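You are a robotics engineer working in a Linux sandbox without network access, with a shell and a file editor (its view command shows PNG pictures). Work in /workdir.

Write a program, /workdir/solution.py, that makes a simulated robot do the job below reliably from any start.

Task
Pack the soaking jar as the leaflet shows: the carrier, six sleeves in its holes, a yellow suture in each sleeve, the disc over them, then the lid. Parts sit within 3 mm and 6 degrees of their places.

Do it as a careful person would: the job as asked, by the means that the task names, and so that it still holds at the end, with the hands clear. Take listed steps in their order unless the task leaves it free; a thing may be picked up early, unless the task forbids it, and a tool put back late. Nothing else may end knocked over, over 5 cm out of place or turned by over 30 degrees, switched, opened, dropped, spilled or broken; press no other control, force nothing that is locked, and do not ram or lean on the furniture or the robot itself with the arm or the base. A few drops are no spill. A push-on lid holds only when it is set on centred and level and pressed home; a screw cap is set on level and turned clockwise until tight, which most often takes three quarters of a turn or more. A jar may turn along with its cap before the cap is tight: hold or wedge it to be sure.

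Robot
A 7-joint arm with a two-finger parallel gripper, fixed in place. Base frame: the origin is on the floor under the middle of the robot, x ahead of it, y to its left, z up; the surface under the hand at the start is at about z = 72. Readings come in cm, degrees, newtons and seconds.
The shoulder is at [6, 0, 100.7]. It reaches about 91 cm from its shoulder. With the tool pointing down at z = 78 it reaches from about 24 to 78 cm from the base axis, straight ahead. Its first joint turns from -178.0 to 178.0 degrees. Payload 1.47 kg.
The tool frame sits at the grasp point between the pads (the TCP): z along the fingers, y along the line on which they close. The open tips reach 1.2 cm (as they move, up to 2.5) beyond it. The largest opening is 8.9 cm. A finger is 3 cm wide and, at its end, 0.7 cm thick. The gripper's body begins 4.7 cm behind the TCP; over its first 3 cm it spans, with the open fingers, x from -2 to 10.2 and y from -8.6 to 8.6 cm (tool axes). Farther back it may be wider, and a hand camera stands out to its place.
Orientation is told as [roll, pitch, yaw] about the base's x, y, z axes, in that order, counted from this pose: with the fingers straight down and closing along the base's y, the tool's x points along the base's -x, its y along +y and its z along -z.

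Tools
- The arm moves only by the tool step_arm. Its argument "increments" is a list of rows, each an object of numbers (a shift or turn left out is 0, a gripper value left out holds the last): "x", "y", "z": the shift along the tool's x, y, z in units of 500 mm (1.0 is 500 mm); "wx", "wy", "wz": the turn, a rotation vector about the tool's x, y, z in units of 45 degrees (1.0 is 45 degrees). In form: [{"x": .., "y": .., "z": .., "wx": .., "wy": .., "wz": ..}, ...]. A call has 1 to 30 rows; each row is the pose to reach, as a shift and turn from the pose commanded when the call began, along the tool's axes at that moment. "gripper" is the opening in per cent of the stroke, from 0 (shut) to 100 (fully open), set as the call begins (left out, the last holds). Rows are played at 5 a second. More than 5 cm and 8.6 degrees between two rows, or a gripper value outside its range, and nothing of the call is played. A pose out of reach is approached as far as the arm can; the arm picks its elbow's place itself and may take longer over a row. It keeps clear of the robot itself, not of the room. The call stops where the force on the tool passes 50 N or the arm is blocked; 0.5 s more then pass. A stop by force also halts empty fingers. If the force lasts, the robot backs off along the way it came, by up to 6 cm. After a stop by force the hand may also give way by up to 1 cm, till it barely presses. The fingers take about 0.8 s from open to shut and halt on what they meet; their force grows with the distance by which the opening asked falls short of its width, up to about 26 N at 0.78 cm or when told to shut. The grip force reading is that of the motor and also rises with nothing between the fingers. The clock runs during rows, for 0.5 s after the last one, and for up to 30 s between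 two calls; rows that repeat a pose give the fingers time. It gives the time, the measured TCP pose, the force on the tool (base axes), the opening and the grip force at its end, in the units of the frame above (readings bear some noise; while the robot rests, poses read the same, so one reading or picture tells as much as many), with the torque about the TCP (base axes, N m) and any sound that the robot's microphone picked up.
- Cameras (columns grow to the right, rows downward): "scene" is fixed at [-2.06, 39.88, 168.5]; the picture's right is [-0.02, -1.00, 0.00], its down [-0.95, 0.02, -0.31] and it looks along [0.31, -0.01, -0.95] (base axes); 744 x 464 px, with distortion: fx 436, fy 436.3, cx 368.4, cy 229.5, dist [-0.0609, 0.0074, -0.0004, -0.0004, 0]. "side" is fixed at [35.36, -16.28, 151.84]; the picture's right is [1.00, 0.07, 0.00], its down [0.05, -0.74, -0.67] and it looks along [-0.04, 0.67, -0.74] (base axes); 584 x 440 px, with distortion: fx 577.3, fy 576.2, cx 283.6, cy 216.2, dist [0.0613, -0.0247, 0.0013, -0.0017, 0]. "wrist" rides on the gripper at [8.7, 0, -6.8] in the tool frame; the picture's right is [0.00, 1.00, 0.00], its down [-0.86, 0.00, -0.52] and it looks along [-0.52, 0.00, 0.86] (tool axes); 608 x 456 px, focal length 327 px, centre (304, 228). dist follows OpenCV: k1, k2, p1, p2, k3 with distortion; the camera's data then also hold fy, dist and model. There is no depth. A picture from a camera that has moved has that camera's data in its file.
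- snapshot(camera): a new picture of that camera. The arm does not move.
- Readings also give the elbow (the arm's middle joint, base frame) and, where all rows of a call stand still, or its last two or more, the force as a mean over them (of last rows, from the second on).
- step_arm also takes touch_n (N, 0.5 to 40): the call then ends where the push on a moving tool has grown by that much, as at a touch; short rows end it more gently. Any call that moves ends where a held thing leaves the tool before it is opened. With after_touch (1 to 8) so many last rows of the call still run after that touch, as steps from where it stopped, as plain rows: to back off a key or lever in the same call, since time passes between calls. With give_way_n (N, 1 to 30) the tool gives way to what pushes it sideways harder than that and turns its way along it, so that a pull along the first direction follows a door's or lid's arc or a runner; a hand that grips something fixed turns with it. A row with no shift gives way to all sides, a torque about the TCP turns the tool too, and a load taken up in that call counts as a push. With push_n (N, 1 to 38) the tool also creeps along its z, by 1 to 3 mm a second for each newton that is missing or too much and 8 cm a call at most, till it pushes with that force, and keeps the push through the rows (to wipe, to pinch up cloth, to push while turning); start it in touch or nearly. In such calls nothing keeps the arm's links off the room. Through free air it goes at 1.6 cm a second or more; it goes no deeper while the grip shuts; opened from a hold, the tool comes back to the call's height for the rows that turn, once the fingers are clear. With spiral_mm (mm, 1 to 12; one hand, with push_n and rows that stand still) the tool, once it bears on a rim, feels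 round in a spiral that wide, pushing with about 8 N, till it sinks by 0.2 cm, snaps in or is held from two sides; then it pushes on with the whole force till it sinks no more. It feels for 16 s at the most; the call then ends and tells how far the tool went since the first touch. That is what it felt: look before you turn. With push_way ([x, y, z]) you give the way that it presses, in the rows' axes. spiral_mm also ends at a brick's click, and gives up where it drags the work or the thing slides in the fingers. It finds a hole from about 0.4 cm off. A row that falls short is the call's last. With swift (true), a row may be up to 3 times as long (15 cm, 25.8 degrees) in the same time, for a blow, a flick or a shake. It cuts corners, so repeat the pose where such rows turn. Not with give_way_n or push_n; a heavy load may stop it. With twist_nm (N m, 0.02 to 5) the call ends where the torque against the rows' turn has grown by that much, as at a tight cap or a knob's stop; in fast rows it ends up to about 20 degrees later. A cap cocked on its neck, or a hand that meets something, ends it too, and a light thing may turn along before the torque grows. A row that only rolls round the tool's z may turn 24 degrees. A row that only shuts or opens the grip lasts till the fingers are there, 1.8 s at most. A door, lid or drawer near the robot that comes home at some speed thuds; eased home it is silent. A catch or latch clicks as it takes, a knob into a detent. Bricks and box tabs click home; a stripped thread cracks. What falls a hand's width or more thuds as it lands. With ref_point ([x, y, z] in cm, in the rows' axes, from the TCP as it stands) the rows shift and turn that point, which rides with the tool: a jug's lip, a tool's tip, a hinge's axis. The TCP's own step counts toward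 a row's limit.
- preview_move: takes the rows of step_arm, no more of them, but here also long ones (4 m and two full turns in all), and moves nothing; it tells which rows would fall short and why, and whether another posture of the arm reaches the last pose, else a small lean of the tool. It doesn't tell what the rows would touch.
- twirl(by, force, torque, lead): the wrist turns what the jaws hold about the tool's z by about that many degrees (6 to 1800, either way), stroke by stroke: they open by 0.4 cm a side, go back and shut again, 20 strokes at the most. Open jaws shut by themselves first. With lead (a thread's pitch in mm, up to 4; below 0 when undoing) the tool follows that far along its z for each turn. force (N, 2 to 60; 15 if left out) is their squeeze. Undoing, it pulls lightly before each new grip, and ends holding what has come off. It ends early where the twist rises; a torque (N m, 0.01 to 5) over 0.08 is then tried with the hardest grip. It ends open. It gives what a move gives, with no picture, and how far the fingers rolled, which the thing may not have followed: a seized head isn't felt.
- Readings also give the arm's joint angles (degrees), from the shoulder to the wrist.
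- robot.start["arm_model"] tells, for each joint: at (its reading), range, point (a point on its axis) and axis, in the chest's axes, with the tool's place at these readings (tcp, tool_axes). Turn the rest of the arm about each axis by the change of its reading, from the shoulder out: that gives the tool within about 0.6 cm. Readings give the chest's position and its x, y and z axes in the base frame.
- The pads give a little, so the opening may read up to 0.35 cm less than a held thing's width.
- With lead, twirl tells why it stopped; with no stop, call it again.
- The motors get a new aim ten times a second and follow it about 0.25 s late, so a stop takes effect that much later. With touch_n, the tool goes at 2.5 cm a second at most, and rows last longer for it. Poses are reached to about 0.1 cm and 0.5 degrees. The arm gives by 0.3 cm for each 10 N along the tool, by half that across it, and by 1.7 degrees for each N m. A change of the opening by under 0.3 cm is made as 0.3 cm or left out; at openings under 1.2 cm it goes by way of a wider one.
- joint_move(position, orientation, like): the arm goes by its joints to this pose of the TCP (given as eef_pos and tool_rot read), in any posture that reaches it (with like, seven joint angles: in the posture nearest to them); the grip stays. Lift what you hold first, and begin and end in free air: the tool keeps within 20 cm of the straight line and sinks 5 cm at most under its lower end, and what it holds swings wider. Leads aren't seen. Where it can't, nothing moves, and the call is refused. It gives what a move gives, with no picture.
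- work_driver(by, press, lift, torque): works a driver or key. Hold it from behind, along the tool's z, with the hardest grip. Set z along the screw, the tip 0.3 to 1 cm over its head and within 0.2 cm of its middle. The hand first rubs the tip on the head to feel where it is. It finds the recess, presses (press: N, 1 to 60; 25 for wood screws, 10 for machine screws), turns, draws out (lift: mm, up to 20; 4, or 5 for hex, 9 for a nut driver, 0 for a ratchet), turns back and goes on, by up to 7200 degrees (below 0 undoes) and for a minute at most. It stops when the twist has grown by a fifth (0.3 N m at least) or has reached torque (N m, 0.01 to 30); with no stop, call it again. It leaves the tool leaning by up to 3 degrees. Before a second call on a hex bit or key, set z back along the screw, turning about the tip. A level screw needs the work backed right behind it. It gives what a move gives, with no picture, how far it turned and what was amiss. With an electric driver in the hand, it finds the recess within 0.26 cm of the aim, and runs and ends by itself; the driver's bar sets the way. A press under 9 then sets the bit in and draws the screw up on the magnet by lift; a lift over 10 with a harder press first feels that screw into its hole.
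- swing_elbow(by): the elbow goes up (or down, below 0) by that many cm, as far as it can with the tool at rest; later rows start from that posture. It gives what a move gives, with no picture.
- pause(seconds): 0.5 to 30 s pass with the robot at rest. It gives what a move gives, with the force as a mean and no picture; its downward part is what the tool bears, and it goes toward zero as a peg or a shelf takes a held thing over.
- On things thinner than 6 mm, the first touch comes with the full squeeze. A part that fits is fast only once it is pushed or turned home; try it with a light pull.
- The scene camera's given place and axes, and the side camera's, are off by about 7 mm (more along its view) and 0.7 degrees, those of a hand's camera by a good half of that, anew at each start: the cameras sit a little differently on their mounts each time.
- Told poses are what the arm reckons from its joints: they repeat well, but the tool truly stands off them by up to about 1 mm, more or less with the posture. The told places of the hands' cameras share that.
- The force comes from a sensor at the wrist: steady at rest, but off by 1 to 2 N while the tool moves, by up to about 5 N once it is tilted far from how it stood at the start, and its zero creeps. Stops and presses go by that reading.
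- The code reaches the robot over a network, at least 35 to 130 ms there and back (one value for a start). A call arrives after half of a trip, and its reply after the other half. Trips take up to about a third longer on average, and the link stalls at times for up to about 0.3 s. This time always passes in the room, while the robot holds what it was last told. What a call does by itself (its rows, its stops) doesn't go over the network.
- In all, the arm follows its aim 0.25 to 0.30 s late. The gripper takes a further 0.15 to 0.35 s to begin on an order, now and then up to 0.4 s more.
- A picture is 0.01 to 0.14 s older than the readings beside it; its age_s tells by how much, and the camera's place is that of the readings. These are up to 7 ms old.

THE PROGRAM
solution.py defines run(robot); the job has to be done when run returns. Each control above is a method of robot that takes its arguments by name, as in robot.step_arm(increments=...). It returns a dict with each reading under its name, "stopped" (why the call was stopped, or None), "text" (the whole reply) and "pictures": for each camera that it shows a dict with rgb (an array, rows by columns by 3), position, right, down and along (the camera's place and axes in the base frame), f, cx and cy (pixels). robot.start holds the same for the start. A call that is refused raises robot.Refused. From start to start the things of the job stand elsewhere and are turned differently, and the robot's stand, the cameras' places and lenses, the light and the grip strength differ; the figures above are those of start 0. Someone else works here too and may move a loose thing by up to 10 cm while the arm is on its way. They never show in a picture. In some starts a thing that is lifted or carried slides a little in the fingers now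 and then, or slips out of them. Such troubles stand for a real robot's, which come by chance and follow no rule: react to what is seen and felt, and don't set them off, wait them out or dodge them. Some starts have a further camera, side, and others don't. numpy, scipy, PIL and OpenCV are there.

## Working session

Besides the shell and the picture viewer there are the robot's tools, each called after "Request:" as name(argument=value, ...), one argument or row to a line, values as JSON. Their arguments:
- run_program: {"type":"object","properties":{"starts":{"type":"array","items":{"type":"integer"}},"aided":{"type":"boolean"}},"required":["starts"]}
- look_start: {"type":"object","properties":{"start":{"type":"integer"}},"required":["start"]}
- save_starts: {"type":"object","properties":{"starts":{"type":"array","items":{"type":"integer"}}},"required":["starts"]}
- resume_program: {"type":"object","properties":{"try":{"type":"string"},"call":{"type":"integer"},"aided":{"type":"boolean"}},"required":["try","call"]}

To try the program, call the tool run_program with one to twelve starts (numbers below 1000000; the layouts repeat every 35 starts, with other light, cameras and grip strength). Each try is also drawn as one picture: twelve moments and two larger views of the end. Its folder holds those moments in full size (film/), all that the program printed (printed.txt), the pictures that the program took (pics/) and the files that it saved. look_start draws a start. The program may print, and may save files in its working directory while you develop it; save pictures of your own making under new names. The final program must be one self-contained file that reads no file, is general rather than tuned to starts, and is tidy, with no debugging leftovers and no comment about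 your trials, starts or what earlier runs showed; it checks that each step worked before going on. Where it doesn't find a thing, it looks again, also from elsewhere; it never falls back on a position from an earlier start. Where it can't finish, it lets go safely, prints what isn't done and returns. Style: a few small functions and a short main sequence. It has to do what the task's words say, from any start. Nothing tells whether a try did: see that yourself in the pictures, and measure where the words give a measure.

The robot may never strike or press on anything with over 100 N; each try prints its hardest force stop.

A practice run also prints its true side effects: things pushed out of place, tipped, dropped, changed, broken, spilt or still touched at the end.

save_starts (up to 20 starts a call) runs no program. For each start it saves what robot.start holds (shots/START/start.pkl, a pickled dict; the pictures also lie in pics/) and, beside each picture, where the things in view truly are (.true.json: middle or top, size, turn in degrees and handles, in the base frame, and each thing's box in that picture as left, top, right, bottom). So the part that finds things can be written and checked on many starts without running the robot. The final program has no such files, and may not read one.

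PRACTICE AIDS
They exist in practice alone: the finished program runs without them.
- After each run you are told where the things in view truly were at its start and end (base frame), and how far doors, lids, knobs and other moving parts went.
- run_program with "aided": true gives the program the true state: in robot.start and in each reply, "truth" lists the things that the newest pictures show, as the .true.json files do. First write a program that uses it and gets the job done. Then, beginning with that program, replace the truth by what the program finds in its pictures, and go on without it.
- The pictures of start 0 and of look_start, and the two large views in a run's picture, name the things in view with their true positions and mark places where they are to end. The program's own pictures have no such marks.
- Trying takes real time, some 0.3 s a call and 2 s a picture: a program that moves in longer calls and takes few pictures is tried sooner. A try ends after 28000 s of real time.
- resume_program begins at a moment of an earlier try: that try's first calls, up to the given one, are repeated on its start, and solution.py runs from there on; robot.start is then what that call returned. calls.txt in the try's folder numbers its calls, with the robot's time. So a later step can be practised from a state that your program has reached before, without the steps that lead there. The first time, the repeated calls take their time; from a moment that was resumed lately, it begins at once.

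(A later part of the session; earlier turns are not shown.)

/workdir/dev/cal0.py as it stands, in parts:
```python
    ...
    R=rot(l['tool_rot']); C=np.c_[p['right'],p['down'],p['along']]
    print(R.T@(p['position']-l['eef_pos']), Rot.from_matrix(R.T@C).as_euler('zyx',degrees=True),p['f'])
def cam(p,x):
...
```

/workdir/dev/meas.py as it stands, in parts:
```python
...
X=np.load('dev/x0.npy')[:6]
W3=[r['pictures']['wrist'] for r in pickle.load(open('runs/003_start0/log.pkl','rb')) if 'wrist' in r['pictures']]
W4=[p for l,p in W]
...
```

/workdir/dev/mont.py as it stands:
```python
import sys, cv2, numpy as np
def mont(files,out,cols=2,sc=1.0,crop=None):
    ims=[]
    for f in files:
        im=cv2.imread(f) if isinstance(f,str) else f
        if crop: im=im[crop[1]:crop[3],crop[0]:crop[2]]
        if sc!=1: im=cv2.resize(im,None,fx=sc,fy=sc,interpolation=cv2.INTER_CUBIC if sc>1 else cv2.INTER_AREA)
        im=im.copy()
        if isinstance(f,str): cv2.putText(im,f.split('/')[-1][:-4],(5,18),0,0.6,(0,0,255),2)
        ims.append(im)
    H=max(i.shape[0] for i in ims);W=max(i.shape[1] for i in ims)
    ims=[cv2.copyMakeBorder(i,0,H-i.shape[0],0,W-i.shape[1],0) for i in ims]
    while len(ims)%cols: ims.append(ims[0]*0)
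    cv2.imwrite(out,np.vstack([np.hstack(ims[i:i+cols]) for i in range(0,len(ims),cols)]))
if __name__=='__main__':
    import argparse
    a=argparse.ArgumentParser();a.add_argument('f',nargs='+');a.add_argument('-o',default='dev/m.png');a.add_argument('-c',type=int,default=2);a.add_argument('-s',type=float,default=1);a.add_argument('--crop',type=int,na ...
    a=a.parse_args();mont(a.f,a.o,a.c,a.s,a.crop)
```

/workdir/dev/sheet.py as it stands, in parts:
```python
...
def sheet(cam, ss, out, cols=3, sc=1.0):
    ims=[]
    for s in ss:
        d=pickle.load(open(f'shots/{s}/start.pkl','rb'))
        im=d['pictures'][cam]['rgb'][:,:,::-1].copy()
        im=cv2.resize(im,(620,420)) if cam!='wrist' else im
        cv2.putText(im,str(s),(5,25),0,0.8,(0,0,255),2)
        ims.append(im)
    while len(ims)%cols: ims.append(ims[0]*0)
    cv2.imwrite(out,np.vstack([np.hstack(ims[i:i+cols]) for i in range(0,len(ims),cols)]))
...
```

View /workdir/dev/m.png

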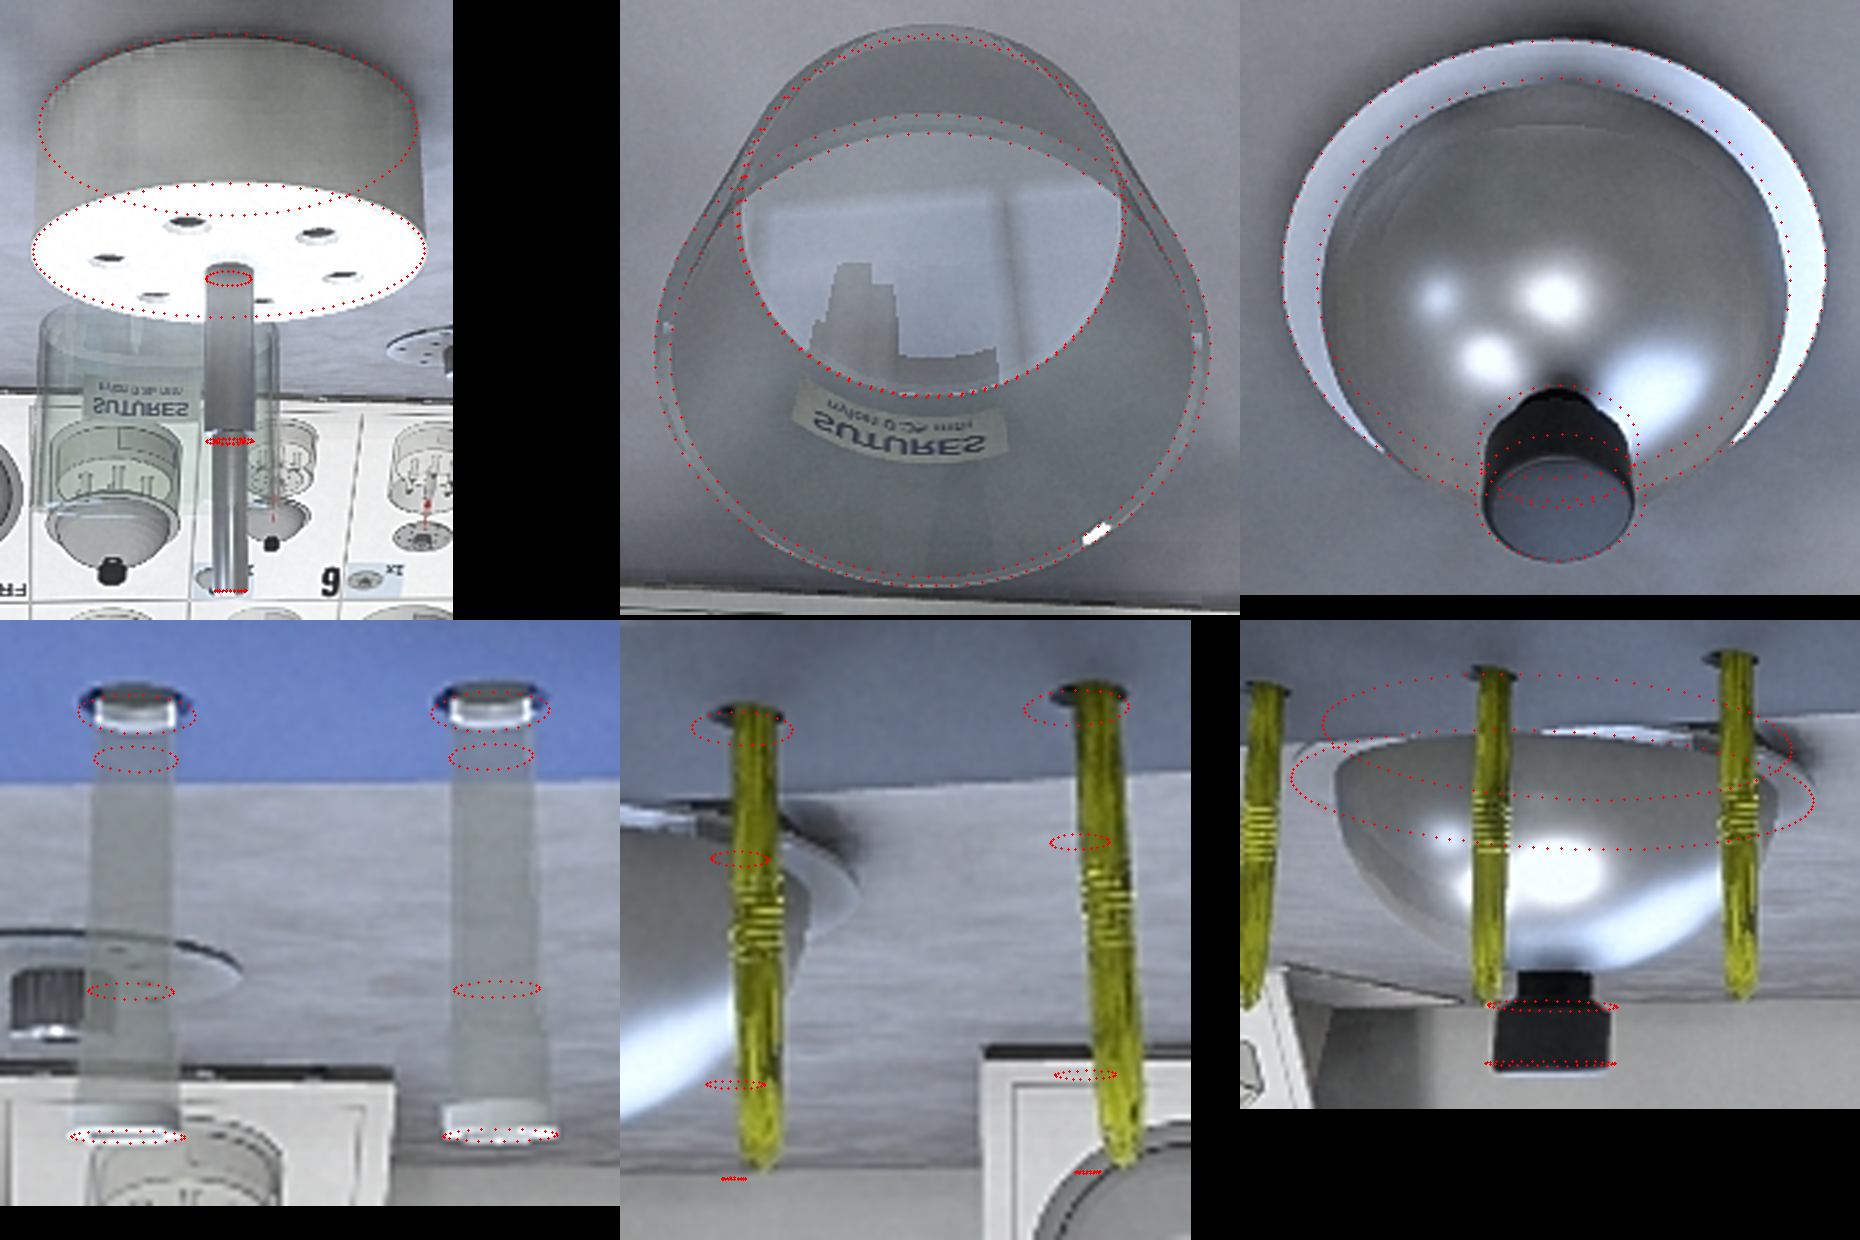

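```bash
cd /workdir && cat > dev/tops.py <<'E'
import pickle,numpy as np,cv2,sys
sys.path.insert(0,'dev'); from mont import mont
def proj(p,P):
    C=np.c_[p['right'],p['down'],p['along']]; q=(P-p['position'])@C; xy=q[...,:2]/q[...,2:]
    d=p.get('dist',np.zeros(5)); r2=(xy**2).sum(-1,keepdims=True); xy=xy*(1+d[0]*r2+d[1]*r2**2)
    return xy*[p['f'],p.get('fy',p['f'])]+[p['cx'],p['cy']]
ims=[]
for s in range(35):
    p=pickle.load(open(f'shots/{s}/start.pkl','rb'))['pictures']['scene']
    v,u=np.mgrid[110:25:-.3,-48:48:.32]; k=np.sqrt(.5)
    P=np.stack([(v+u)*k,(v-u)*k,np.full(u.shape,72.)],-1)
    uv=proj(p,P).astype(np.float32); im=cv2.remap(p['rgb'][:,:,::-1],uv[...,0],uv[...,1],cv2.INTER_LINEAR)
    cv2.putText(im,str(s),(5,20),0,.7,(0,0,255),2); ims.append(im)
mont(ims,'dev/m.png',6)
E
python3 dev/tops.py
```

```text
(no output)
```

View /workdir/dev/m.png

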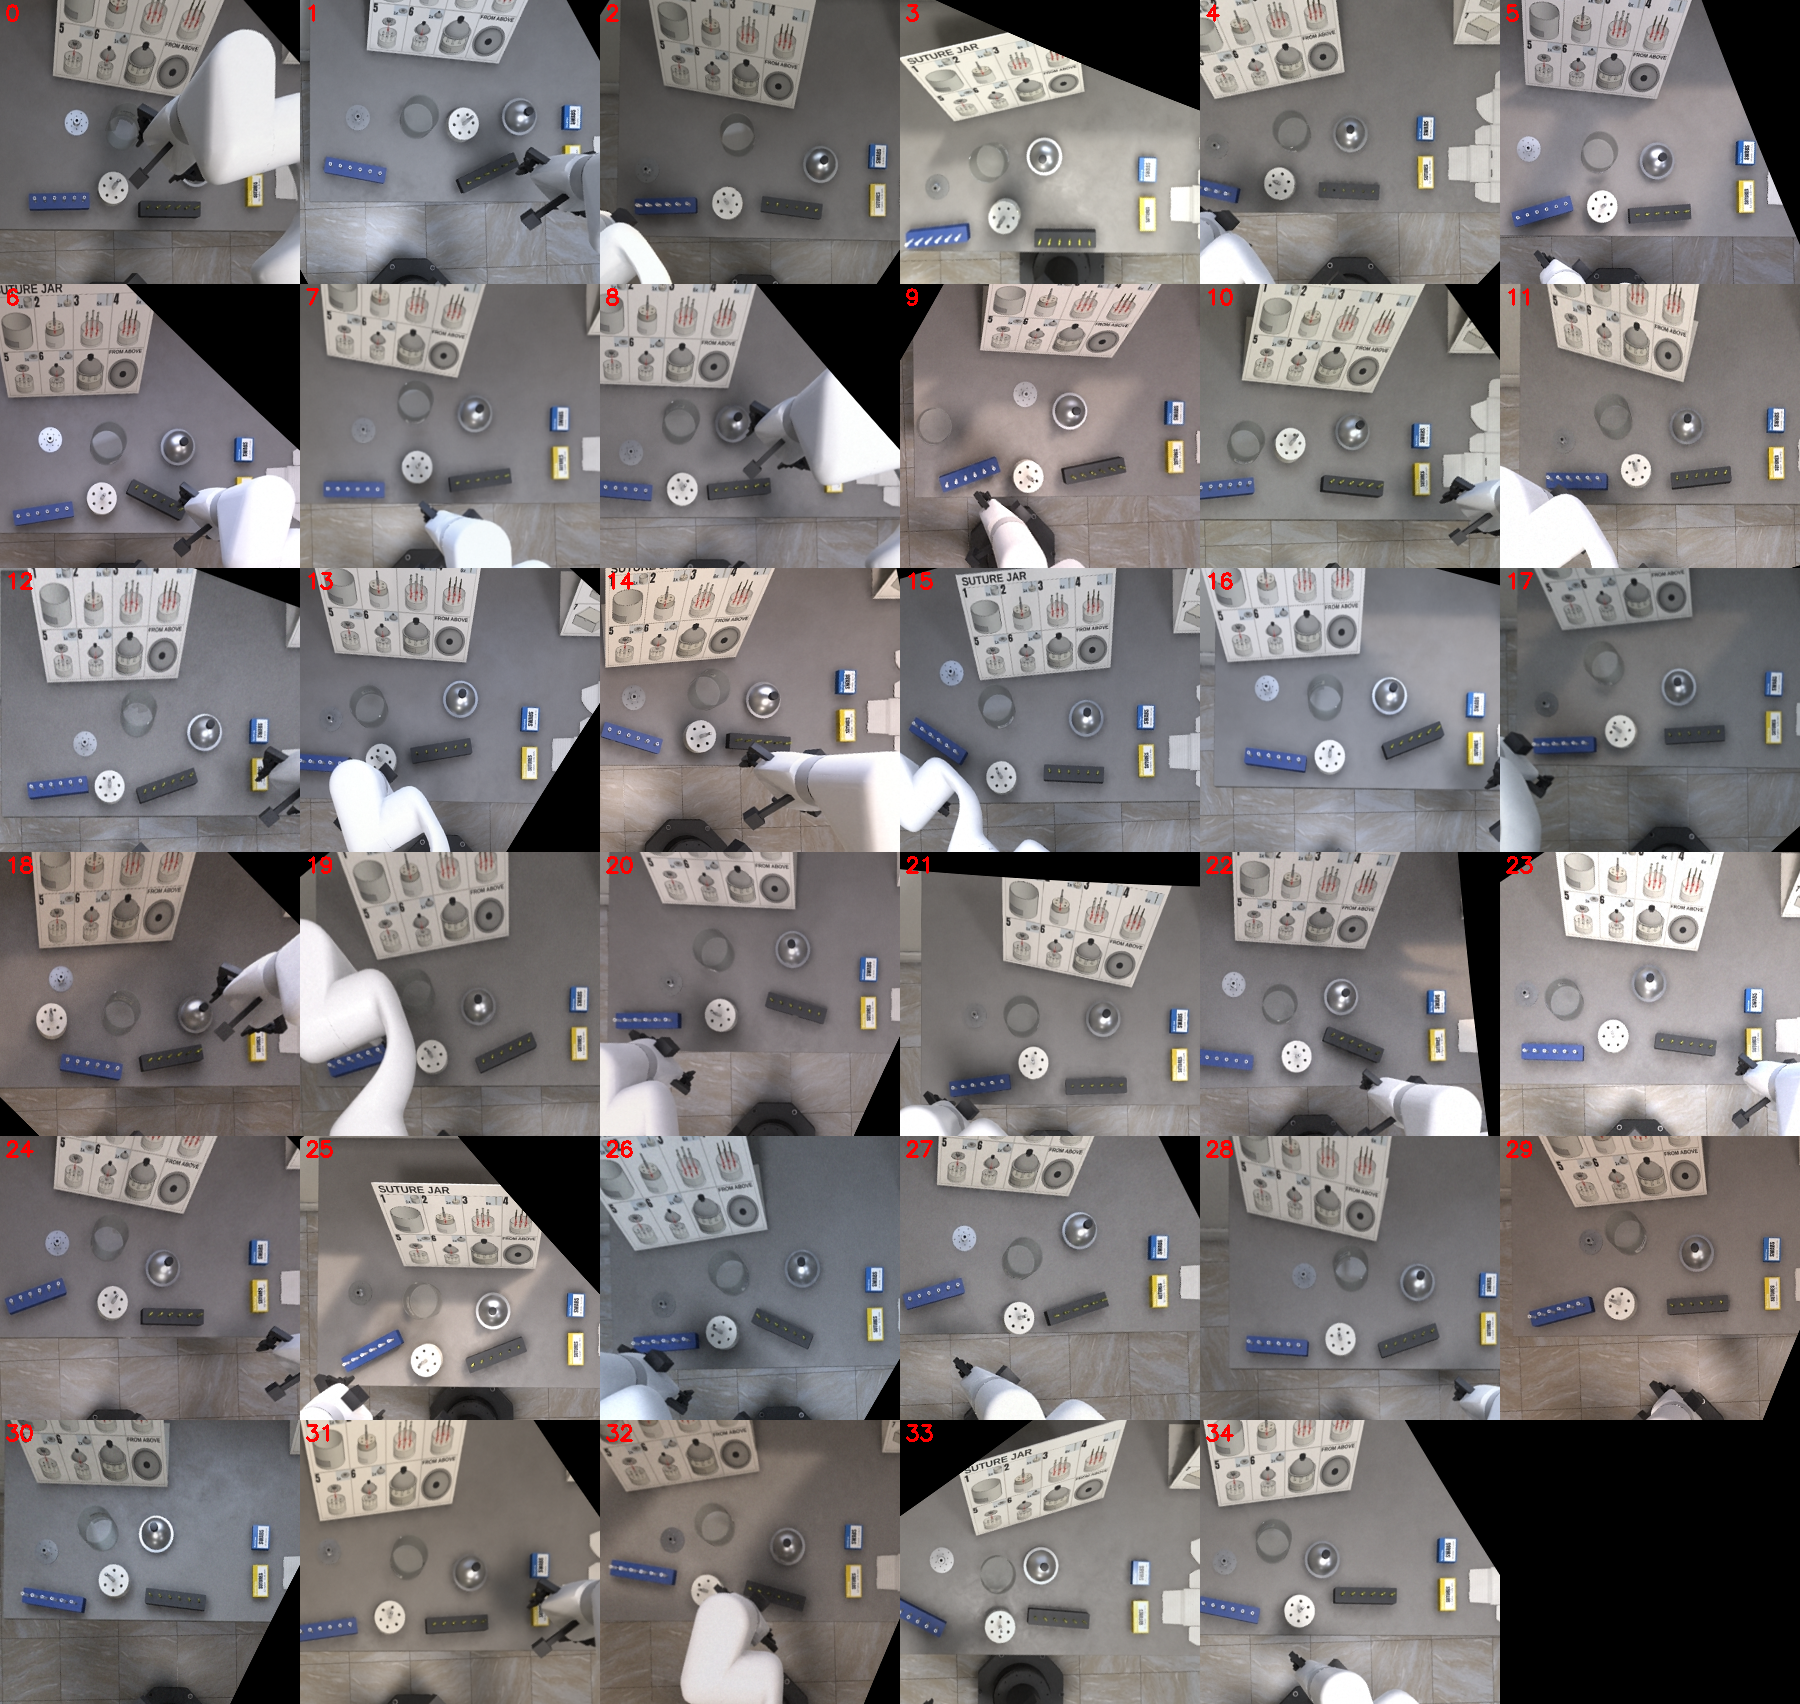

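```bash
cd /workdir && cat > dev/plan0.py <<'E'
import numpy as np, json, glob
SH=np.array([6,0,100.7])
def frame(h,t):
    h,t=np.radians(h),np.radians(t)
    x=np.array([np.cos(h)*np.cos(t),np.sin(h)*np.cos(t),np.sin(t)]); z=np.array([np.cos(h)*np.sin(t),np.sin(h)*np.sin(t),-np.cos(t)])
    return np.c_[x,np.cross(z,x),z]
def spare(p,R):
    d=R.T@(SH-p); return 64.9-np.hypot(np.hypot(d[0],d[1])-7.6,d[2]+24.7)
def gap(q,w):
    x,y,z=q[:,0],abs(q[:,1]),q[:,2]; h=2.5-z
    def box(*d): d=np.array(d); return np.linalg.norm(np.maximum(d,0),axis=0)+np.minimum(d.max(0),0)
    fing=box(abs(x)-1.6,(y-w/2-0.7-0.45*np.clip(h,0,9))*.91,-h)
    body=box(abs(x)-2.7,y-5.5,z+4.7)
    return np.minimum(fing,body)
if __name__=='__main__':
  for dj in (66,70,72,74,75.5,77.1,79):
    J=np.array([6+dj,0,0]); out=[]
    for hole in (0,30,60,90,120,150,180):
        H=J+2.9*np.array([np.cos(np.radians(hole)),np.sin(np.radians(hole)),0]); best=(-9,)
        a=np.linspace(0,2*np.pi,90)
        obs=np.r_[[J+[0,0,z] for z in np.arange(79,83.3,.3)],J+np.c_[5.15*np.cos(a),5.15*np.sin(a),np.full(90,79.85)]]; rad=np.r_[np.full(15,.35),np.full(90,.15)]
        for t in range(0,50,3):
            for h in range(-150,151,5):
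                R=frame(h,t); G=np.array([-min(1,t/15),0,2.45])
                if spare(H+[0,0,85.5]-R@G,R)<0.8: continue
                p=H+[0,0,79.8]-R@G
                c=(gap((obs-p)@R,1.5)-rad).min()
                sc=min(c,.8)-t*.004
                if sc>best[0]: best=(sc,c,t,h)
        out.append('%d: c%.2f t%d h%d'%(hole,*best[1:]))
    print(dj,' | '.join(out))
E
python3 dev/plan0.py
```

```text
66 0: c0.49 t21 h0 | 30: c0.43 t3 h-150 | 60: c0.56 t6 h-120 | 90: c0.56 t6 h-90 | 120: c0.56 t6 h-60 | 150: c0.56 t6 h-30 | 180: c0.56 t6 h0
70 0: c0.49 t21 h0 | 30: c0.48 t21 h30 | 60: c0.48 t21 h60 | 90: c0.56 t6 h-90 | 120: c0.56 t6 h-60 | 150: c0.56 t6 h-30 | 180: c0.56 t6 h0
72 0: c0.49 t21 h0 | 30: c0.48 t21 h30 | 60: c0.48 t21 h60 | 90: c0.44 t21 h80 | 120: c0.56 t6 h-60 | 150: c0.56 t6 h-30 | 180: c0.56 t6 h0
74 0: c0.49 t21 h0 | 30: c0.48 t21 h30 | 60: c0.46 t21 h55 | 90: c0.29 t18 h60 | 120: c0.54 t42 h-60 | 150: c0.56 t6 h-30 | 180: c0.56 t6 h0
75.5 0: c0.49 t21 h0 | 30: c0.48 t21 h30 | 60: c0.41 t21 h45 | 90: c0.27 t42 h-65 | 120: c0.54 t42 h-60 | 150: c0.55 t42 h-30 | 180: c0.56 t6 h0
77.1 0: c0.32 t24 h0 | 30: c0.31 t24 h25 | 60: c0.07 t24 h35 | 90: c0.20 t42 h-60 | 120: c0.54 t42 h-60 | 150: c0.55 t42 h-30 | 180: c0.54 t42 h0
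79 0: c0.09 t27 h0 | 30: c0.00 t27 h15 | 60: c0.10 t42 h-50 | 90: c0.17 t39 h-35 | 120: c0.54 t42 h-60 | 150: c0.55 t42 h-30 | 180: c0.54 t42 h0
```

```bash
cd /workdir && df -h . | tail -1 && cat > dev/aided.py <<'E'
import numpy as np, pickle, time
from scipy.spatial.transform import Rotation as Rot
np.set_printoptions(precision=2,suppress=True,linewidth=170)
SH=np.array([6,0,100.7]); UP=np.array([0,0,1.])
def wrap(a): return (a+180)%360-180
def az(p): return np.degrees(np.arctan2(p[1],p[0]-6))
def frame(h,t):
    h,t=np.radians(h),np.radians(t)
    x=np.array([np.cos(h)*np.cos(t),np.sin(h)*np.cos(t),np.sin(t)]); z=np.array([np.cos(h)*np.sin(t),np.sin(h)*np.sin(t),-np.cos(t)])
    return np.c_[x,np.cross(z,x),z]
def spare(p,R):
    d=R.T@(SH-p); return 64.9-np.hypot(np.hypot(d[0],d[1])-7.6,d[2]+24.7)
def gap(q,w):
    x,y,z=q[:,0],abs(q[:,1]),q[:,2]; h=2.5-z
    def box(*d): d=np.array(d); return np.linalg.norm(np.maximum(d,0),axis=0)+np.minimum(d.max(0),0)
    return np.min([box(abs(x)-1.6,(y-w/2-0.7-0.45*np.clip(h,0,9))*.91,-h),box(abs(x)-2.7,y-6,z+4.7),box(abs(x-6)-4.5,y-1.7,z+4.7),box(abs(x)-6,y-5,z+7.5)],0)
def G(t): return np.array([-min(1,t/15),0,2.45])
def tcp(P,h,t): return np.array(P,float)-frame(h,t)@G(t)
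class Hand:
    def __init__(s,robot):
        s.r=robot; s.take(robot.start); s.cp,s.cR=s.p,s.R; s.h=np.degrees(np.arctan2(s.R[1,0],s.R[0,0])); s.h=az(s.p)+wrap(s.h-az(s.p)); s.t=0; s.log=[]; s.truth={}
    def take(s,r):
        s.last=r; s.p=np.array(r['eef_pos'],float); s.R=Rot.from_euler('xyz',r['tool_rot'],degrees=True).as_matrix()@np.diag([-1.,1,-1])
    def rows(s,poses):
        return [dict(zip(('x','y','z','wx','wy','wz'),map(float,np.r_[s.cR.T@(p-s.cp)/50,Rot.from_matrix(s.cR.T@R).as_rotvec(degrees=True)/45]))) for p,R in poses]
    def go(s,p,h=None,t=None,w=None,step=4.,rest=1,**kw):
        p=np.array(p,float); h=s.h if h is None else az(p)+wrap(h-az(p)); t=s.t if t is None else t
        n=int(max(1,np.ceil(np.linalg.norm(p-s.cp)/step),np.ceil(np.hypot(h-s.h,t-s.t)/7.5)))
        poses=[(s.cp+(p-s.cp)*f,frame(s.h+(h-s.h)*f,s.t+(t-s.t)*f)) for f in np.arange(1,n+1)/n]
        poses+=poses[-1:]*rest
        if w is not None: kw['gripper']=float(np.clip(w/8.88*100,0,100))
        s.h,s.t=h,t
        while poses:
            part,poses=poses[:22],poses[22:]
            s.take(s.r.step_arm(increments=s.rows(part),**kw)); s.cp,s.cR=part[-1]
            if s.last['stopped'] or np.linalg.norm(s.p-s.cp)>.4:
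                print('   !!',s.last['stopped'],s.p,'wanted',s.cp,s.last['ft_force']); s.cp=s.p; break
        if 'sound' in s.last['text']: print(s.last['text'])
        return s.last['stopped']
    def fine(s,p,h=None,t=None,**kw):
        s.go(p,h,t,rest=2,**kw)
        for i in range(2):
            if np.linalg.norm(s.p-p)<.08: break
            s.cp=s.cp+(s.p-p)*.7; s.go(p,rest=2)
    def grip(s,w):
        s.take(s.r.step_arm(increments=s.rows([(s.cp,s.cR)]),gripper=float(w/8.88*100)))
        print('   grip',w,s.last['grip_width'],s.last['finger_force'],s.last['ft_force'],s.last['time'])
    def look(s,tag,cam='wrist'):
        r=s.r.snapshot(camera=cam); s.log.append(dict(tag=tag,cam=cam,pic={k:v for k,v in r['pictures'][cam].items()},truth=r['truth'],p=s.p,R=s.R,w=s.last['grip_width'],h=s.h,t=s.t))
        return r['truth']
def ringpts(c,r,z,n=40): a=np.linspace(0,2*np.pi,n,endpoint=False); return np.c_[c[0]+r*np.cos(a),c[1]+r*np.sin(a),np.full(n,z)]
def rod(c,r,z0,z1): return np.vstack([ringpts(c,r,z,8) for z in np.arange(z1,z0,-.5)])
def headings(P,ztop,t,obs,w,pref=0,cap=.6):
    best=(-9,0,0)
    for d in range(-150,151,5):
        h=az(P)+d; R=frame(h,t)
        if min(spare(tcp([P[0],P[1],z],h,t),R) for z in (P[2],ztop))<.8: continue
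        c=gap((obs-tcp(P,h,t))@R,w).min()
        sc=min(c,cap)-abs(d-pref)*.0005
        if sc>best[0]: best=(sc,h,c)
    return best
def plan(A,zA,oA,wA,B,zB,oB,wB):
    best=None
    for t in range(0,43,3):
        a,b=headings(A,zA,t,oA,wA),headings(B,zB,t,oB,wB)
        sc=min(a[0],b[0])-t*.012
        if best is None or sc>best[0]: best=(sc,t,a[1],b[1],a[2],b[2])
    print('  plan',np.array(best)); return best[1:4]
def run(robot):
    H=Hand(robot)
    try: job(H,robot)
    finally: pickle.dump(H.log,open('log.pkl','wb'))
def get(T,n): return [t for t in T if t['name']==n]
def say(T,n): print('   ',n,[(t['centre'],t['tilt'],t['yaw']) for t in get(T,n)])
def job(H,robot):
    T=robot.start['truth']; xy=lambda n:np.array(get(T,n)[0]['centre'][:2])
    car,jar,disc,lid=map(xy,('suture carrier','glass soaking jar','hold-down disc','domed lid')); cyaw=get(T,'suture carrier')[0]['yaw']
    sl=[np.array(t['centre'][:2]) for t in get(T,'needle sleeve')]; su=[np.array(t['centre'][:2]) for t in get(T,'suture hank')]
    def obs(skip):
        L=[(rod(car,.35,79,83.4)),ringpts(jar,5.3,80),ringpts(jar,5.0,80),rod(lid,1.1,77,79),ringpts(lid,4,75.5)]+[rod(c,.45,75,78.6) for c in sl+su]
        o=np.vstack(L); return o[np.linalg.norm(o[:,:2]-skip,axis=1)>1.3] if skip is not None else o
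    H.go([*H.p[:2],max(H.p[2],98)])
    a=az(car)
    for d,t,z in ((-140,0,88),(-70,0,88),(0,0,88),(0,25,88),(70,0,88),(140,0,88),(140,-20,88),(140,0,97)):
        H.go([*car,z],a+d,t,rest=3); H.look('cal')
    def carry(tag,A,zA,wA,B,zB,wB,skip,touch=4,turn=None):
        nonlocal car
        t,hA,hB=plan(A,zA,obs(A[:2]),wA,B,zB,obs(skip),wB)
        if turn is not None: hB=turn(hA,hB)
        H.go(tcp([*H.cp[:2],max(H.cp[2]-2.4,86)],H.h,H.t) if H.cp[2]<88 else H.cp)
        H.go(tcp([*A[:2],86],hA,t),hA,t,w=wA)
        H.fine(tcp([*A[:2],A[2]+3.5],hA,t)); H.look(tag+' pre')
        H.fine(tcp(A,hA,t),step=2); H.grip(0); H.look(tag+' shut')
        H.go(tcp([*A[:2],zA],hA,t),step=2); r=H.look(tag+' up'); print('   up',H.last['grip_width'],H.last['ft_force'])
        H.go(tcp([*B[:2],zA],hB,t),hB,t)
        return t,hB,hA
    def put(tag,name,B,zh,w,t,h,touch=4):
        H.fine(tcp([*B[:2],zh],h,t)); say(H.look(tag+' hover'),name); print('   w',H.last['grip_width'])
        H.go(tcp(B,h,t),step=.5,touch_n=touch); print('   down',H.p+H.R@G(t),H.last['ft_force'],H.last['torque']); H.look(tag+' down')
        H.grip(w); H.go(H.cp+UP*7,step=2); say(H.look(tag+' done'),name)
    t,h,hA=carry('carrier',[*car,80.6],90.5,3,[*jar,81],90.5,3,car)
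    put('carrier','suture carrier',[*jar,80.4],89.3,3,t,h)
    c=get(H.look('carrier done2'),'suture carrier')[0]; car=np.array(c['centre'][:2]); cyaw=c['yaw']
    holes=[car+2.9*np.array([np.cos(a),np.sin(a)]) for a in np.radians(cyaw+60*np.arange(6))]
    for k,B in enumerate(holes):
        print('sleeve',k); A=sl[0]
        t,h,hA=carry('sleeve',[*A,77.4],89,1.8,[*B,79.6],89,1.6,None); sl.pop(0)
        put('sleeve','needle sleeve',[*B,79.6],81.6,1.6,t,h,3)
    for k,B in enumerate(holes):
        print('suture',k); A=su[0]
        t,h,hA=carry('suture',[*A,77.5],89,1.8,[*B,80],89,1.4,None); su.pop(0)
        put('suture','suture hank',[*B,80],84.6,1.4,t,h,3)
    print('disc')
    t,h,hA=carry('disc',[*disc,72.7],86,3.6,[*jar,81],86,3,jar)
    put('disc','hold-down disc',[*car,80.3],84.8,3,t,h)
    print('lid')
    t,h,hA=carry('lid',[*lid,77.6],90.3,4,[*jar,85],90.3,4,jar)
    put('lid','domed lid',[*jar,84.3],87,4,t,h)
    H.look('end','scene')
E
cp dev/aided.py solution.py
```

```text
/dev/vda        252G  1.6G   80G   2% /
```

Request:
run_program(
  starts=[0],
  aided=true,
)

```text
start 0: the program ran to its end; ended at 394 s after 324 calls; force stops 0; side effects: none; picture: runs/007_start0/film.png
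truly, at the start (base frame, cm): suture carrier middle [28.2, 44.8, 77.5], turned -58.0 degrees; needle sleeve middle [8.3, 59.2, 75.5], turned -44.0 degrees; needle sleeve middle [10.4, 57.1, 75.5], turned -44.0 degrees; needle sleeve middle [12.6, 55.1, 75.5], turned -44.0 degrees; needle sleeve middle [14.8, 53.0, 75.5], turned -44.0 degrees; needle sleeve middle [16.9, 50.9, 75.5], turned -44.0 degrees; needle sleeve middle [19.1, 48.8, 75.5], turned -44.0 degrees; suture hank middle [31.7, 33.2, 75.7], turned -45.0 degrees; suture hank middle [33.8, 31.1, 75.7], turned -45.0 degrees; suture hank middle [35.9, 29.0, 75.7], turned -45.0 degrees; suture hank middle [38.0, 26.8, 75.7], turned -45.0 degrees; suture hank middle [40.1, 24.7, 75.7], turned -45.0 degrees; suture hank middle [42.2, 22.6, 75.7], turned -45.0 degrees; hold-down disc middle [34.5, 67.2, 72.8], turned -73.0 degrees; glass soaking jar middle [42.6, 54.7, 76.0], turned 119.0 degrees; domed lid middle [52.0, 30.4, 75.5], turned -34.0 degrees
truly, at the end (base frame, cm): suture carrier middle [42.7, 54.8, 78.1], turned -65.0 degrees; needle sleeve middle [43.9, 52.2, 76.0], turned -42.0 degrees; needle sleeve middle [45.6, 54.6, 76.0], turned 3.0 degrees; needle sleeve middle [44.4, 57.2, 76.0], turned -94.0 degrees; needle sleeve middle [41.5, 57.5, 76.0], turned 138.0 degrees; needle sleeve middle [39.8, 55.1, 76.0], turned -154.0 degrees; needle sleeve middle [41.0, 52.4, 76.0], turned -47.0 degrees; suture hank middle [31.7, 33.2, 75.7], turned -68.0 degrees; suture hank middle [45.6, 54.6, 76.5], turned 28.0 degrees; suture hank middle [44.4, 57.2, 76.4], turned -78.0 degrees; suture hank middle [41.5, 57.4, 76.5], turned 138.0 degrees; suture hank middle [39.9, 55.1, 76.5], turned -162.0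 degrees; suture hank middle [41.1, 52.4, 76.4], turned -11.0 degrees; hold-down disc middle [42.7, 54.8, 80.8], turned -83.0 degrees; glass soaking jar middle [42.6, 54.7, 76.0], turned 119.0 degrees; domed lid middle [42.6, 54.8, 82.7], turned -12.0 degrees
138.0), ([40.1, 24.7, 75.7], 2, -45.0), ([42.2, 22.6, 75.7], 2, -45.0)]
suture 4
  plan [  0.47   6.   100.92  -6.56   0.69   0.58]
   grip 0 0.44 23.5 [0.4, 0.1, -0.3] 307.2
   up 0.44 [0.6, 0.3, -0.6]
    suture hank [([31.8, 33.1, 75.7], 2, -68.0), ([45.6, 54.6, 76.5], 1, 28.0), ([44.4, 57.2, 76.4], 0, -78.0), ([41.5, 57.4, 76.5], 1, 138.0), ([39.9, 55.2, 82.9], 2, -154.0), ([42.2, 22.6, 75.7], 2, -45.0)]
   w 0.44
   down [39.83 55.08 79.98] [0.6, -0.2, -0.2] [0.04, 0.07, 0.01]
   grip 1.4 1.4 0.0 [0.5, -0.2, -0.1] 320.8
    suture hank [([31.8, 33.1, 75.7], 2, -68.0), ([45.6, 54.6, 76.5], 1, 28.0), ([44.4, 57.2, 76.4], 0, -78.0), ([41.5, 57.4, 76.5], 1, 138.0), ([39.9, 55.1, 76.5], 1, -162.0), ([42.2, 22.6, 75.7], 2, -45.0)]
suture 5
  plan [ 0.53  3.   31.98 56.24  6.29  0.57]
   grip 0 0.44 24.3 [0.9, -0.4, -0.4] 332.9
   up 0.44 [0.4, -0.2, -0.3]
    suture hank [([31.7, 33.2, 75.7], 3, -68.0), ([45.6, 54.6, 76.5], 1, 28.0), ([44.4, 57.2, 76.4], 0, -78.0), ([41.5, 57.4, 76.5], 1, 138.0), ([39.9, 55.1, 76.5], 1, -162.0), ([41.0, 52.3, 82.9], 1, -16.0)]
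   w 0.44
   down [41.08 52.45 80.07] [0.6, 0.0, -0.4] [0.0, 0.07, 0.01]
   grip 1.4 1.4 0.1 [0.5, 0.0, -0.5] 344.0
    suture hank [([31.7, 33.2, 75.7], 3, -68.0), ([45.6, 54.6, 76.5], 1, 28.0), ([44.4, 57.2, 76.4], 0, -78.0), ([41.5, 57.4, 76.5], 1, 138.0), ([39.9, 55.1, 76.5], 1, -162.0), ([41.1, 52.4, 76.4], 0, -11.0)]
disc
  plan [ 0.53  6.   67.02 56.21  2.93  2.24]
   grip 0 2.2 25.9 [0.4, 0.5, -0.4] 357.0
   up 2.2 [0.1, 0.0, -1.7]
    hold-down disc [([42.7, 54.8, 84.9], 0, -83.0)]
   w 2.2
   !! stopped in row 10: the force on the tool changed by as much as was asked; the commanded pose now lies on the row's line, as far along as the tool got [42.81 54.97 83.2 ] wanted [42.78 54.92 82.78] [0.4, 0.0, -0.3]
   down [42.75 54.87 80.72] [0.4, 0.0, -0.3] [0.0, 0.03, 0.01]
   grip 3 3.04 0.1 [0.4, 0.1, -0.5] 369.8
    hold-down disc [([42.7, 54.8, 80.8], 0, -83.0)]
lid
  plan [ 0.6   0.   33.46 56.21  2.2   5.24]
   grip 0 2.4 26.0 [1.0, 0.1, -0.3] 381.5
   up 2.4 [0.6, -0.1, -1.7]
    domed lid [([42.6, 54.6, 84.9], 0, -12.0)]
   w 2.4
   !! stopped in row 7: the force on the tool changed by as much as was asked; the commanded pose now lies on the row's line, as far along as the tool got [42.59 54.79 87.28] wanted [42.6  54.7  86.75] [0.3, 0.0, 0.0]
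   down [42.62 54.82 84.83] [0.3, 0.0, 0.0] [0.0, 0.0, 0.01]
   grip 4 4.0 0.2 [0.4, 0.0, -0.5] 391.8
    domed lid [([42.6, 54.8, 82.7], 0, -12.0)]
```

```bash
cd /workdir; cut -c1-260 $(ls -d runs/* | tail -1)/printed.txt | head -90
```

```text
  plan [ 0.6   0.   63.64 56.21  6.93  2.34]
   grip 0 0.8 25.5 [0.3, 0.0, -0.1] 38.5
   up 0.8 [0.0, -0.1, -3.3]
    suture carrier [([42.6, 54.7, 86.2], 1, -65.0)]
   w 0.8
   !! stopped in row 19: the force on the tool changed by as much as was asked; the commanded pose now lies on the row's line, as far along as the tool got [42.63 54.75 83.63] wanted [42.6  54.7  82.85] [-0.2, -0.2, -1.6]
   down [42.64 54.75 81.18] [-0.2, -0.2, -1.6] [0.01, -0.01, 0.01]
   grip 3 3.04 0.1 [0.0, 0.1, 0.1] 49.0
    suture carrier [([42.7, 54.8, 78.1], 0, -65.0)]
sleeve 0
  plan [  0.46   6.   102.78 118.99   0.74   0.56]
   grip 0 0.84 25.8 [0.0, 0.0, 0.0] 60.3
   up 0.84 [0.2, 0.3, -0.3]
    needle sleeve [([44.0, 52.2, 79.8], 0, -28.0), ([10.4, 57.1, 75.5], 0, -44.0), ([12.6, 55.0, 75.5], 0, -44.0), ([14.8, 53.0, 75.5], 0, -44.0), ([17.0, 50.9, 75.5], 0, -44.0), ([19.1, 48.8, 75.5], 0, -44.0)]
   w 0.84
   down [43.94 52.26 79.62] [0.2, 0.2, -0.3] [-0.01, 0.04, 0.0]
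   grip 1.6 1.56 0.1 [0.1, 0.3, -0.2] 72.0
    needle sleeve [([43.9, 52.2, 76.0], 1, -42.0), ([10.4, 57.1, 75.5], 0, -44.0), ([12.6, 55.0, 75.5], 0, -44.0), ([14.8, 53.0, 75.5], 0, -44.0), ([17.0, 50.9, 75.5], 0, -44.0), ([19.1, 48.8, 75.5], 0, -44.0)]
sleeve 1
  plan [  0.28   6.   105.59 184.03   0.75   0.41]
   grip 0 0.84 25.6 [0.3, -0.3, -0.1] 83.3
   up 0.84 [0.2, -0.1, -0.3]
    needle sleeve [([43.9, 52.2, 76.0], 1, -42.0), ([45.6, 54.6, 79.8], 1, 34.0), ([12.6, 55.0, 75.5], 0, -44.0), ([14.8, 53.0, 75.5], 0, -44.0), ([17.0, 50.9, 75.5], 0, -44.0), ([19.1, 48.8, 75.5], 0, -44.0)]
   w 0.84
   down [45.66 54.57 79.63] [0.3, -0.1, -0.1] [0.01, 0.04, 0.01]
   grip 1.6 1.64 0.1 [0.3, 0.0, 0.0] 93.7
    needle sleeve [([43.9, 52.2, 76.0], 0, -42.0), ([45.6, 54.6, 76.0], 1, 12.0), ([12.6, 55.0, 75.5], 0, -44.0), ([14.8, 53.0, 75.5], 0, -44.0), ([17.0, 50.9, 75.5], 0, -44.0), ([19.1, 48.8, 75.5], 0, -44.0)]
sleeve 2
  plan [  0.08   0.   108.17  66.14   0.65   0.09]
   grip 0 0.84 26.3 [0.3, -0.2, 0.2] 105.9
   up 0.84 [0.1, 0.1, -0.3]
    needle sleeve [([43.9, 52.2, 76.0], 0, -42.0), ([45.6, 54.6, 76.0], 1, 12.0), ([44.3, 57.1, 79.7], 0, -86.0), ([14.8, 52.9, 75.5], 0, -44.0), ([17.0, 50.9, 75.5], 0, -44.0), ([19.1, 48.8, 75.5], 0, -44.0)]
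   w 0.84
   down [44.37 57.23 79.6 ] [-0.1, -0.2, -0.3] [0.03, -0.02, 0.01]
   grip 1.6 1.64 0.1 [-0.6, -0.3, -0.3] 116.1
    needle sleeve [([43.9, 52.2, 76.0], 0, -42.0), ([45.6, 54.6, 76.0], 1, 12.0), ([44.4, 57.2, 76.0], 0, -95.0), ([14.8, 52.9, 75.5], 0, -44.0), ([17.0, 50.9, 75.5], 0, -44.0), ([19.1, 48.8, 75.5], 0, -44.0)]
sleeve 3
  plan [  0.28   6.   100.57 -66.7    0.67   0.41]
   grip 0 0.88 26.1 [0.1, 0.1, -0.2] 128.1
   up 0.88 [0.2, 0.3, -0.2]
    needle sleeve [([43.9, 52.2, 76.0], 0, -42.0), ([45.6, 54.6, 76.0], 1, 12.0), ([44.4, 57.2, 76.0], 0, -95.0), ([41.4, 57.5, 79.7], 1, 149.0), ([17.0, 50.9, 75.5], 0, -44.0), ([19.1, 48.8, 75.5], 0, -44.0)]
   w 0.88
   down [41.46 57.39 79.6 ] [0.1, 0.1, -0.1] [-0.03, -0.01, 0.0]
   grip 1.6 1.56 0.1 [-0.1, 0.1, -0.1] 144.1
    needle sleeve [([43.9, 52.2, 76.0], 0, -42.0), ([45.6, 54.6, 76.0], 1, 12.0), ([44.4, 57.2, 76.0], 0, -95.0), ([41.5, 57.4, 76.0], 0, 138.0), ([17.0, 50.9, 75.5], 0, -44.0), ([19.1, 48.8, 75.5], 0, -44.0)]
sleeve 4
  plan [ 0.46  6.   97.91 -6.56  0.6   0.57]
   grip 0 0.88 25.6 [0.5, 0.0, -0.4] 159.8
   up 0.88 [0.4, -0.4, -0.3]
    needle sleeve [([43.9, 52.2, 76.0], 0, -42.0), ([45.6, 54.6, 76.0], 1, 12.0), ([44.4, 57.2, 76.0], 0, -95.0), ([41.5, 57.4, 76.0], 0, 138.0), ([39.7, 55.1, 79.8], 0, -148.0), ([19.1, 48.8, 75.5], 0, -44.0)]
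   w 0.88
   down [39.86 55.08 79.65] [0.4, -0.1, -0.2] [0.02, 0.03, 0.0]
   grip 1.6 1.56 0.0 [0.4, -0.1, -0.2] 170.8
    needle sleeve [([43.9, 52.2, 76.0], 0, -42.0), ([45.6, 54.6, 76.0], 1, 12.0), ([44.4, 57.2, 76.0], 0, -95.0), ([41.5, 57.5, 76.0], 0, 137.0), ([39.8, 55.1, 76.0], 1, -155.0), ([19.1, 48.8, 75.5], 0, -44.0)]
sleeve 5
  plan [ 0.5   6.   74.97 56.24 13.47  0.57]
   grip 0 0.84 25.6 [0.2, 0.2, 0.1] 181.2
   up 0.84 [0.4, 0.2, -0.3]
    needle sleeve [([43.9, 52.2, 76.0], 0, -42.0), ([45.6, 54.6, 76.0], 1, 12.0), ([44.4, 57.2, 76.0], 0, -95.0), ([41.5, 57.5, 76.0], 0, 137.0), ([39.8, 55.1, 76.0], 1, -155.0), ([41.0, 52.4, 79.8], 0, -61.0)]
   w 0.84
   down [41.05 52.44 79.61] [0.4, 0.4, -0.4] [-0.05, 0.05, -0.01]
   grip 1.6 1.64 0.0 [0.3, 0.5, -0.4] 190.8
    needle sleeve [([43.9, 52.2, 76.0], 0, -42.0), ([45.6, 54.6, 76.0], 1, 12.0), ([44.4, 57.2, 76.0], 0, -95.0), ([41.5, 57.5, 76.0], 0, 137.0), ([39.8, 55.1, 76.0], 1, -155.0), ([41.0, 52.4, 76.0], 0, -47.0)]
suture 0
  plan [  0.5    6.   102.26 113.99   0.73   0.6 ]
   grip 0 0.44 24.1 [0.6, 0.0, -0.3] 202.9
   !! stopped in row 5: the held thing left the tool; the commanded pose is now the measured one [31.6  33.27 87.85] wanted [31.67 33.34 91.48] [0.1, 0.1, -0.6]
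   up 0.0 [0.1, 0.1, -0.6]
    suture hank [([31.8, 33.1, 75.7], 2, -68.0), ([33.8, 31.1, 75.7], 2, -45.0), ([35.9, 29.0, 75.7], 2, -45.0), ([38.0, 26.8, 75.7], 2, -45.0), ([40.1, 24.7, 75.7], 2, -45.0), ([42.2, 22.6, 75.7], 2, -45.0)]
   w 0.0
   down [43.9  52.22 80.  ] [0.2, 0.4, -0.1] [-0.06, 0.02, 0.01]
   grip 1.4 1.4 0.0 [0.2, 0.4, -0.3] 213.1
    suture hank [([31.8, 33.1, 75.7], 2, -68.0), ([33.8, 31.1, 75.7], 2, -45.0), ([35.9, 29.0, 75.7], 2, -45.0), ([38.0, 26.8, 75.7], 2, -45.0), ([40.1, 24.7, 75.7], 2, -45.0), ([42.2, 22.6, 75.7], 2, -45.0)]
suture 1
  plan [  0.43   6.    98.21 179.03   0.61   0.57]
   grip 0 0.44 23.8 [0.0, 0.3, -0.3] 224.6
   up 0.44 [0.3, 0.4, -0.4]
    suture hank [([31.8, 33.1, 75.7], 2, -68.0), ([45.6, 54.6, 82.7], 2, 34.0), ([35.9, 29.0, 75.7], 2, -45.0), ([38.0, 26.8, 75.7], 2, -45.0), ([40.1, 24.7, 75.7], 2, -45.0), ([42.2, 22.6, 75.7], 2, -45.0)]
   w 0.44
   down [45.66 54.56 80.04] [0.2, 0.0, -0.4] [-0.01, 0.02, 0.01]
   grip 1.4 1.4 0.1 [0.2, 0.0, -0.5] 237.7
    suture hank [([31.8, 33.1, 75.7], 2, -68.0), ([45.6, 54.6, 76.5], 1, 28.0), ([35.9, 29.0, 75.7], 2, -45.0), ([38.0, 26.8, 75.7], 2, -45.0), ([40.1, 24.7, 75.7], 2, -45.0), ([42.2, 22.6, 75.7], 2, -45.0)]
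suture 2
  plan [ 0.32 21.   89.12 56.14  0.61  0.57]
   grip 0 0.48 23.9 [0.2, 0.1, -0.3] 250.9
   up 0.48 [0.4, 0.2, 0.0]
    suture hank [([31.8, 33.1, 75.7], 2, -68.0), ([45.6, 54.6, 76.5], 1, 28.0), ([44.3, 57.2, 82.8], 2, -78.0), ([38.0, 26.8, 75.7], 2, -45.0), ([40.1, 24.7, 75.7], 2, -45.0), ([42.2, 22.6, 75.7], 2, -45.0)]
   w 0.48
   down [44.35 57.26 80.04] [0.3, 0.6, -0.2] [-0.08, 0.04, -0.02]
   grip 1.4 1.4 0.1 [0.3, 0.6, -0.2] 263.0
```

```bash
cd /workdir && cat > dev/seelog.py <<'E'
import sys,pickle,cv2,re; sys.path.insert(0,'dev')
from mont import mont
def load(run):
    import glob; return pickle.load(open(glob.glob(f'runs/{int(run):03d}_*')[0]+'/log.pkl','rb'))
if __name__=='__main__':
    L=load(sys.argv[1]); sel=[(i,l) for i,l in enumerate(L) if re.search(sys.argv[2],l['tag'])]
    sel=sel[eval('slice(%s)'%sys.argv[3])] if len(sys.argv)>3 else sel
    crop=eval(sys.argv[4]) if len(sys.argv)>4 else None; sc=float(sys.argv[5]) if len(sys.argv)>5 else 1; cols=int(sys.argv[6]) if len(sys.argv)>6 else 3
    ims=[]
    for i,l in sel:
        im=l['pic']['rgb'][:,:,::-1]
        if crop: im=im[crop[1]:crop[3],crop[0]:crop[2]]
        im=cv2.resize(im,None,fx=sc,fy=sc,interpolation=cv2.INTER_CUBIC); cv2.putText(im,'%d %s t%d'%(i,l['tag'],l['t']),(4,18),0,.6,(0,0,255),2); ims.append(im)
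    mont(ims,'dev/m.png',cols)
E
python3 dev/seelog.py 7 '(carrier|disc|lid) (pre|up|hover|done$)' None '(104,90,504,400)' 1.1 4; cp dev/m.png dev/m2.png;  python3 dev/seelog.py 7 '(sleeve|suture) (pre|up|hover|done$)' '16,40' '(184,130,424,350)' 1.3 6
```

```text
(no output)
```

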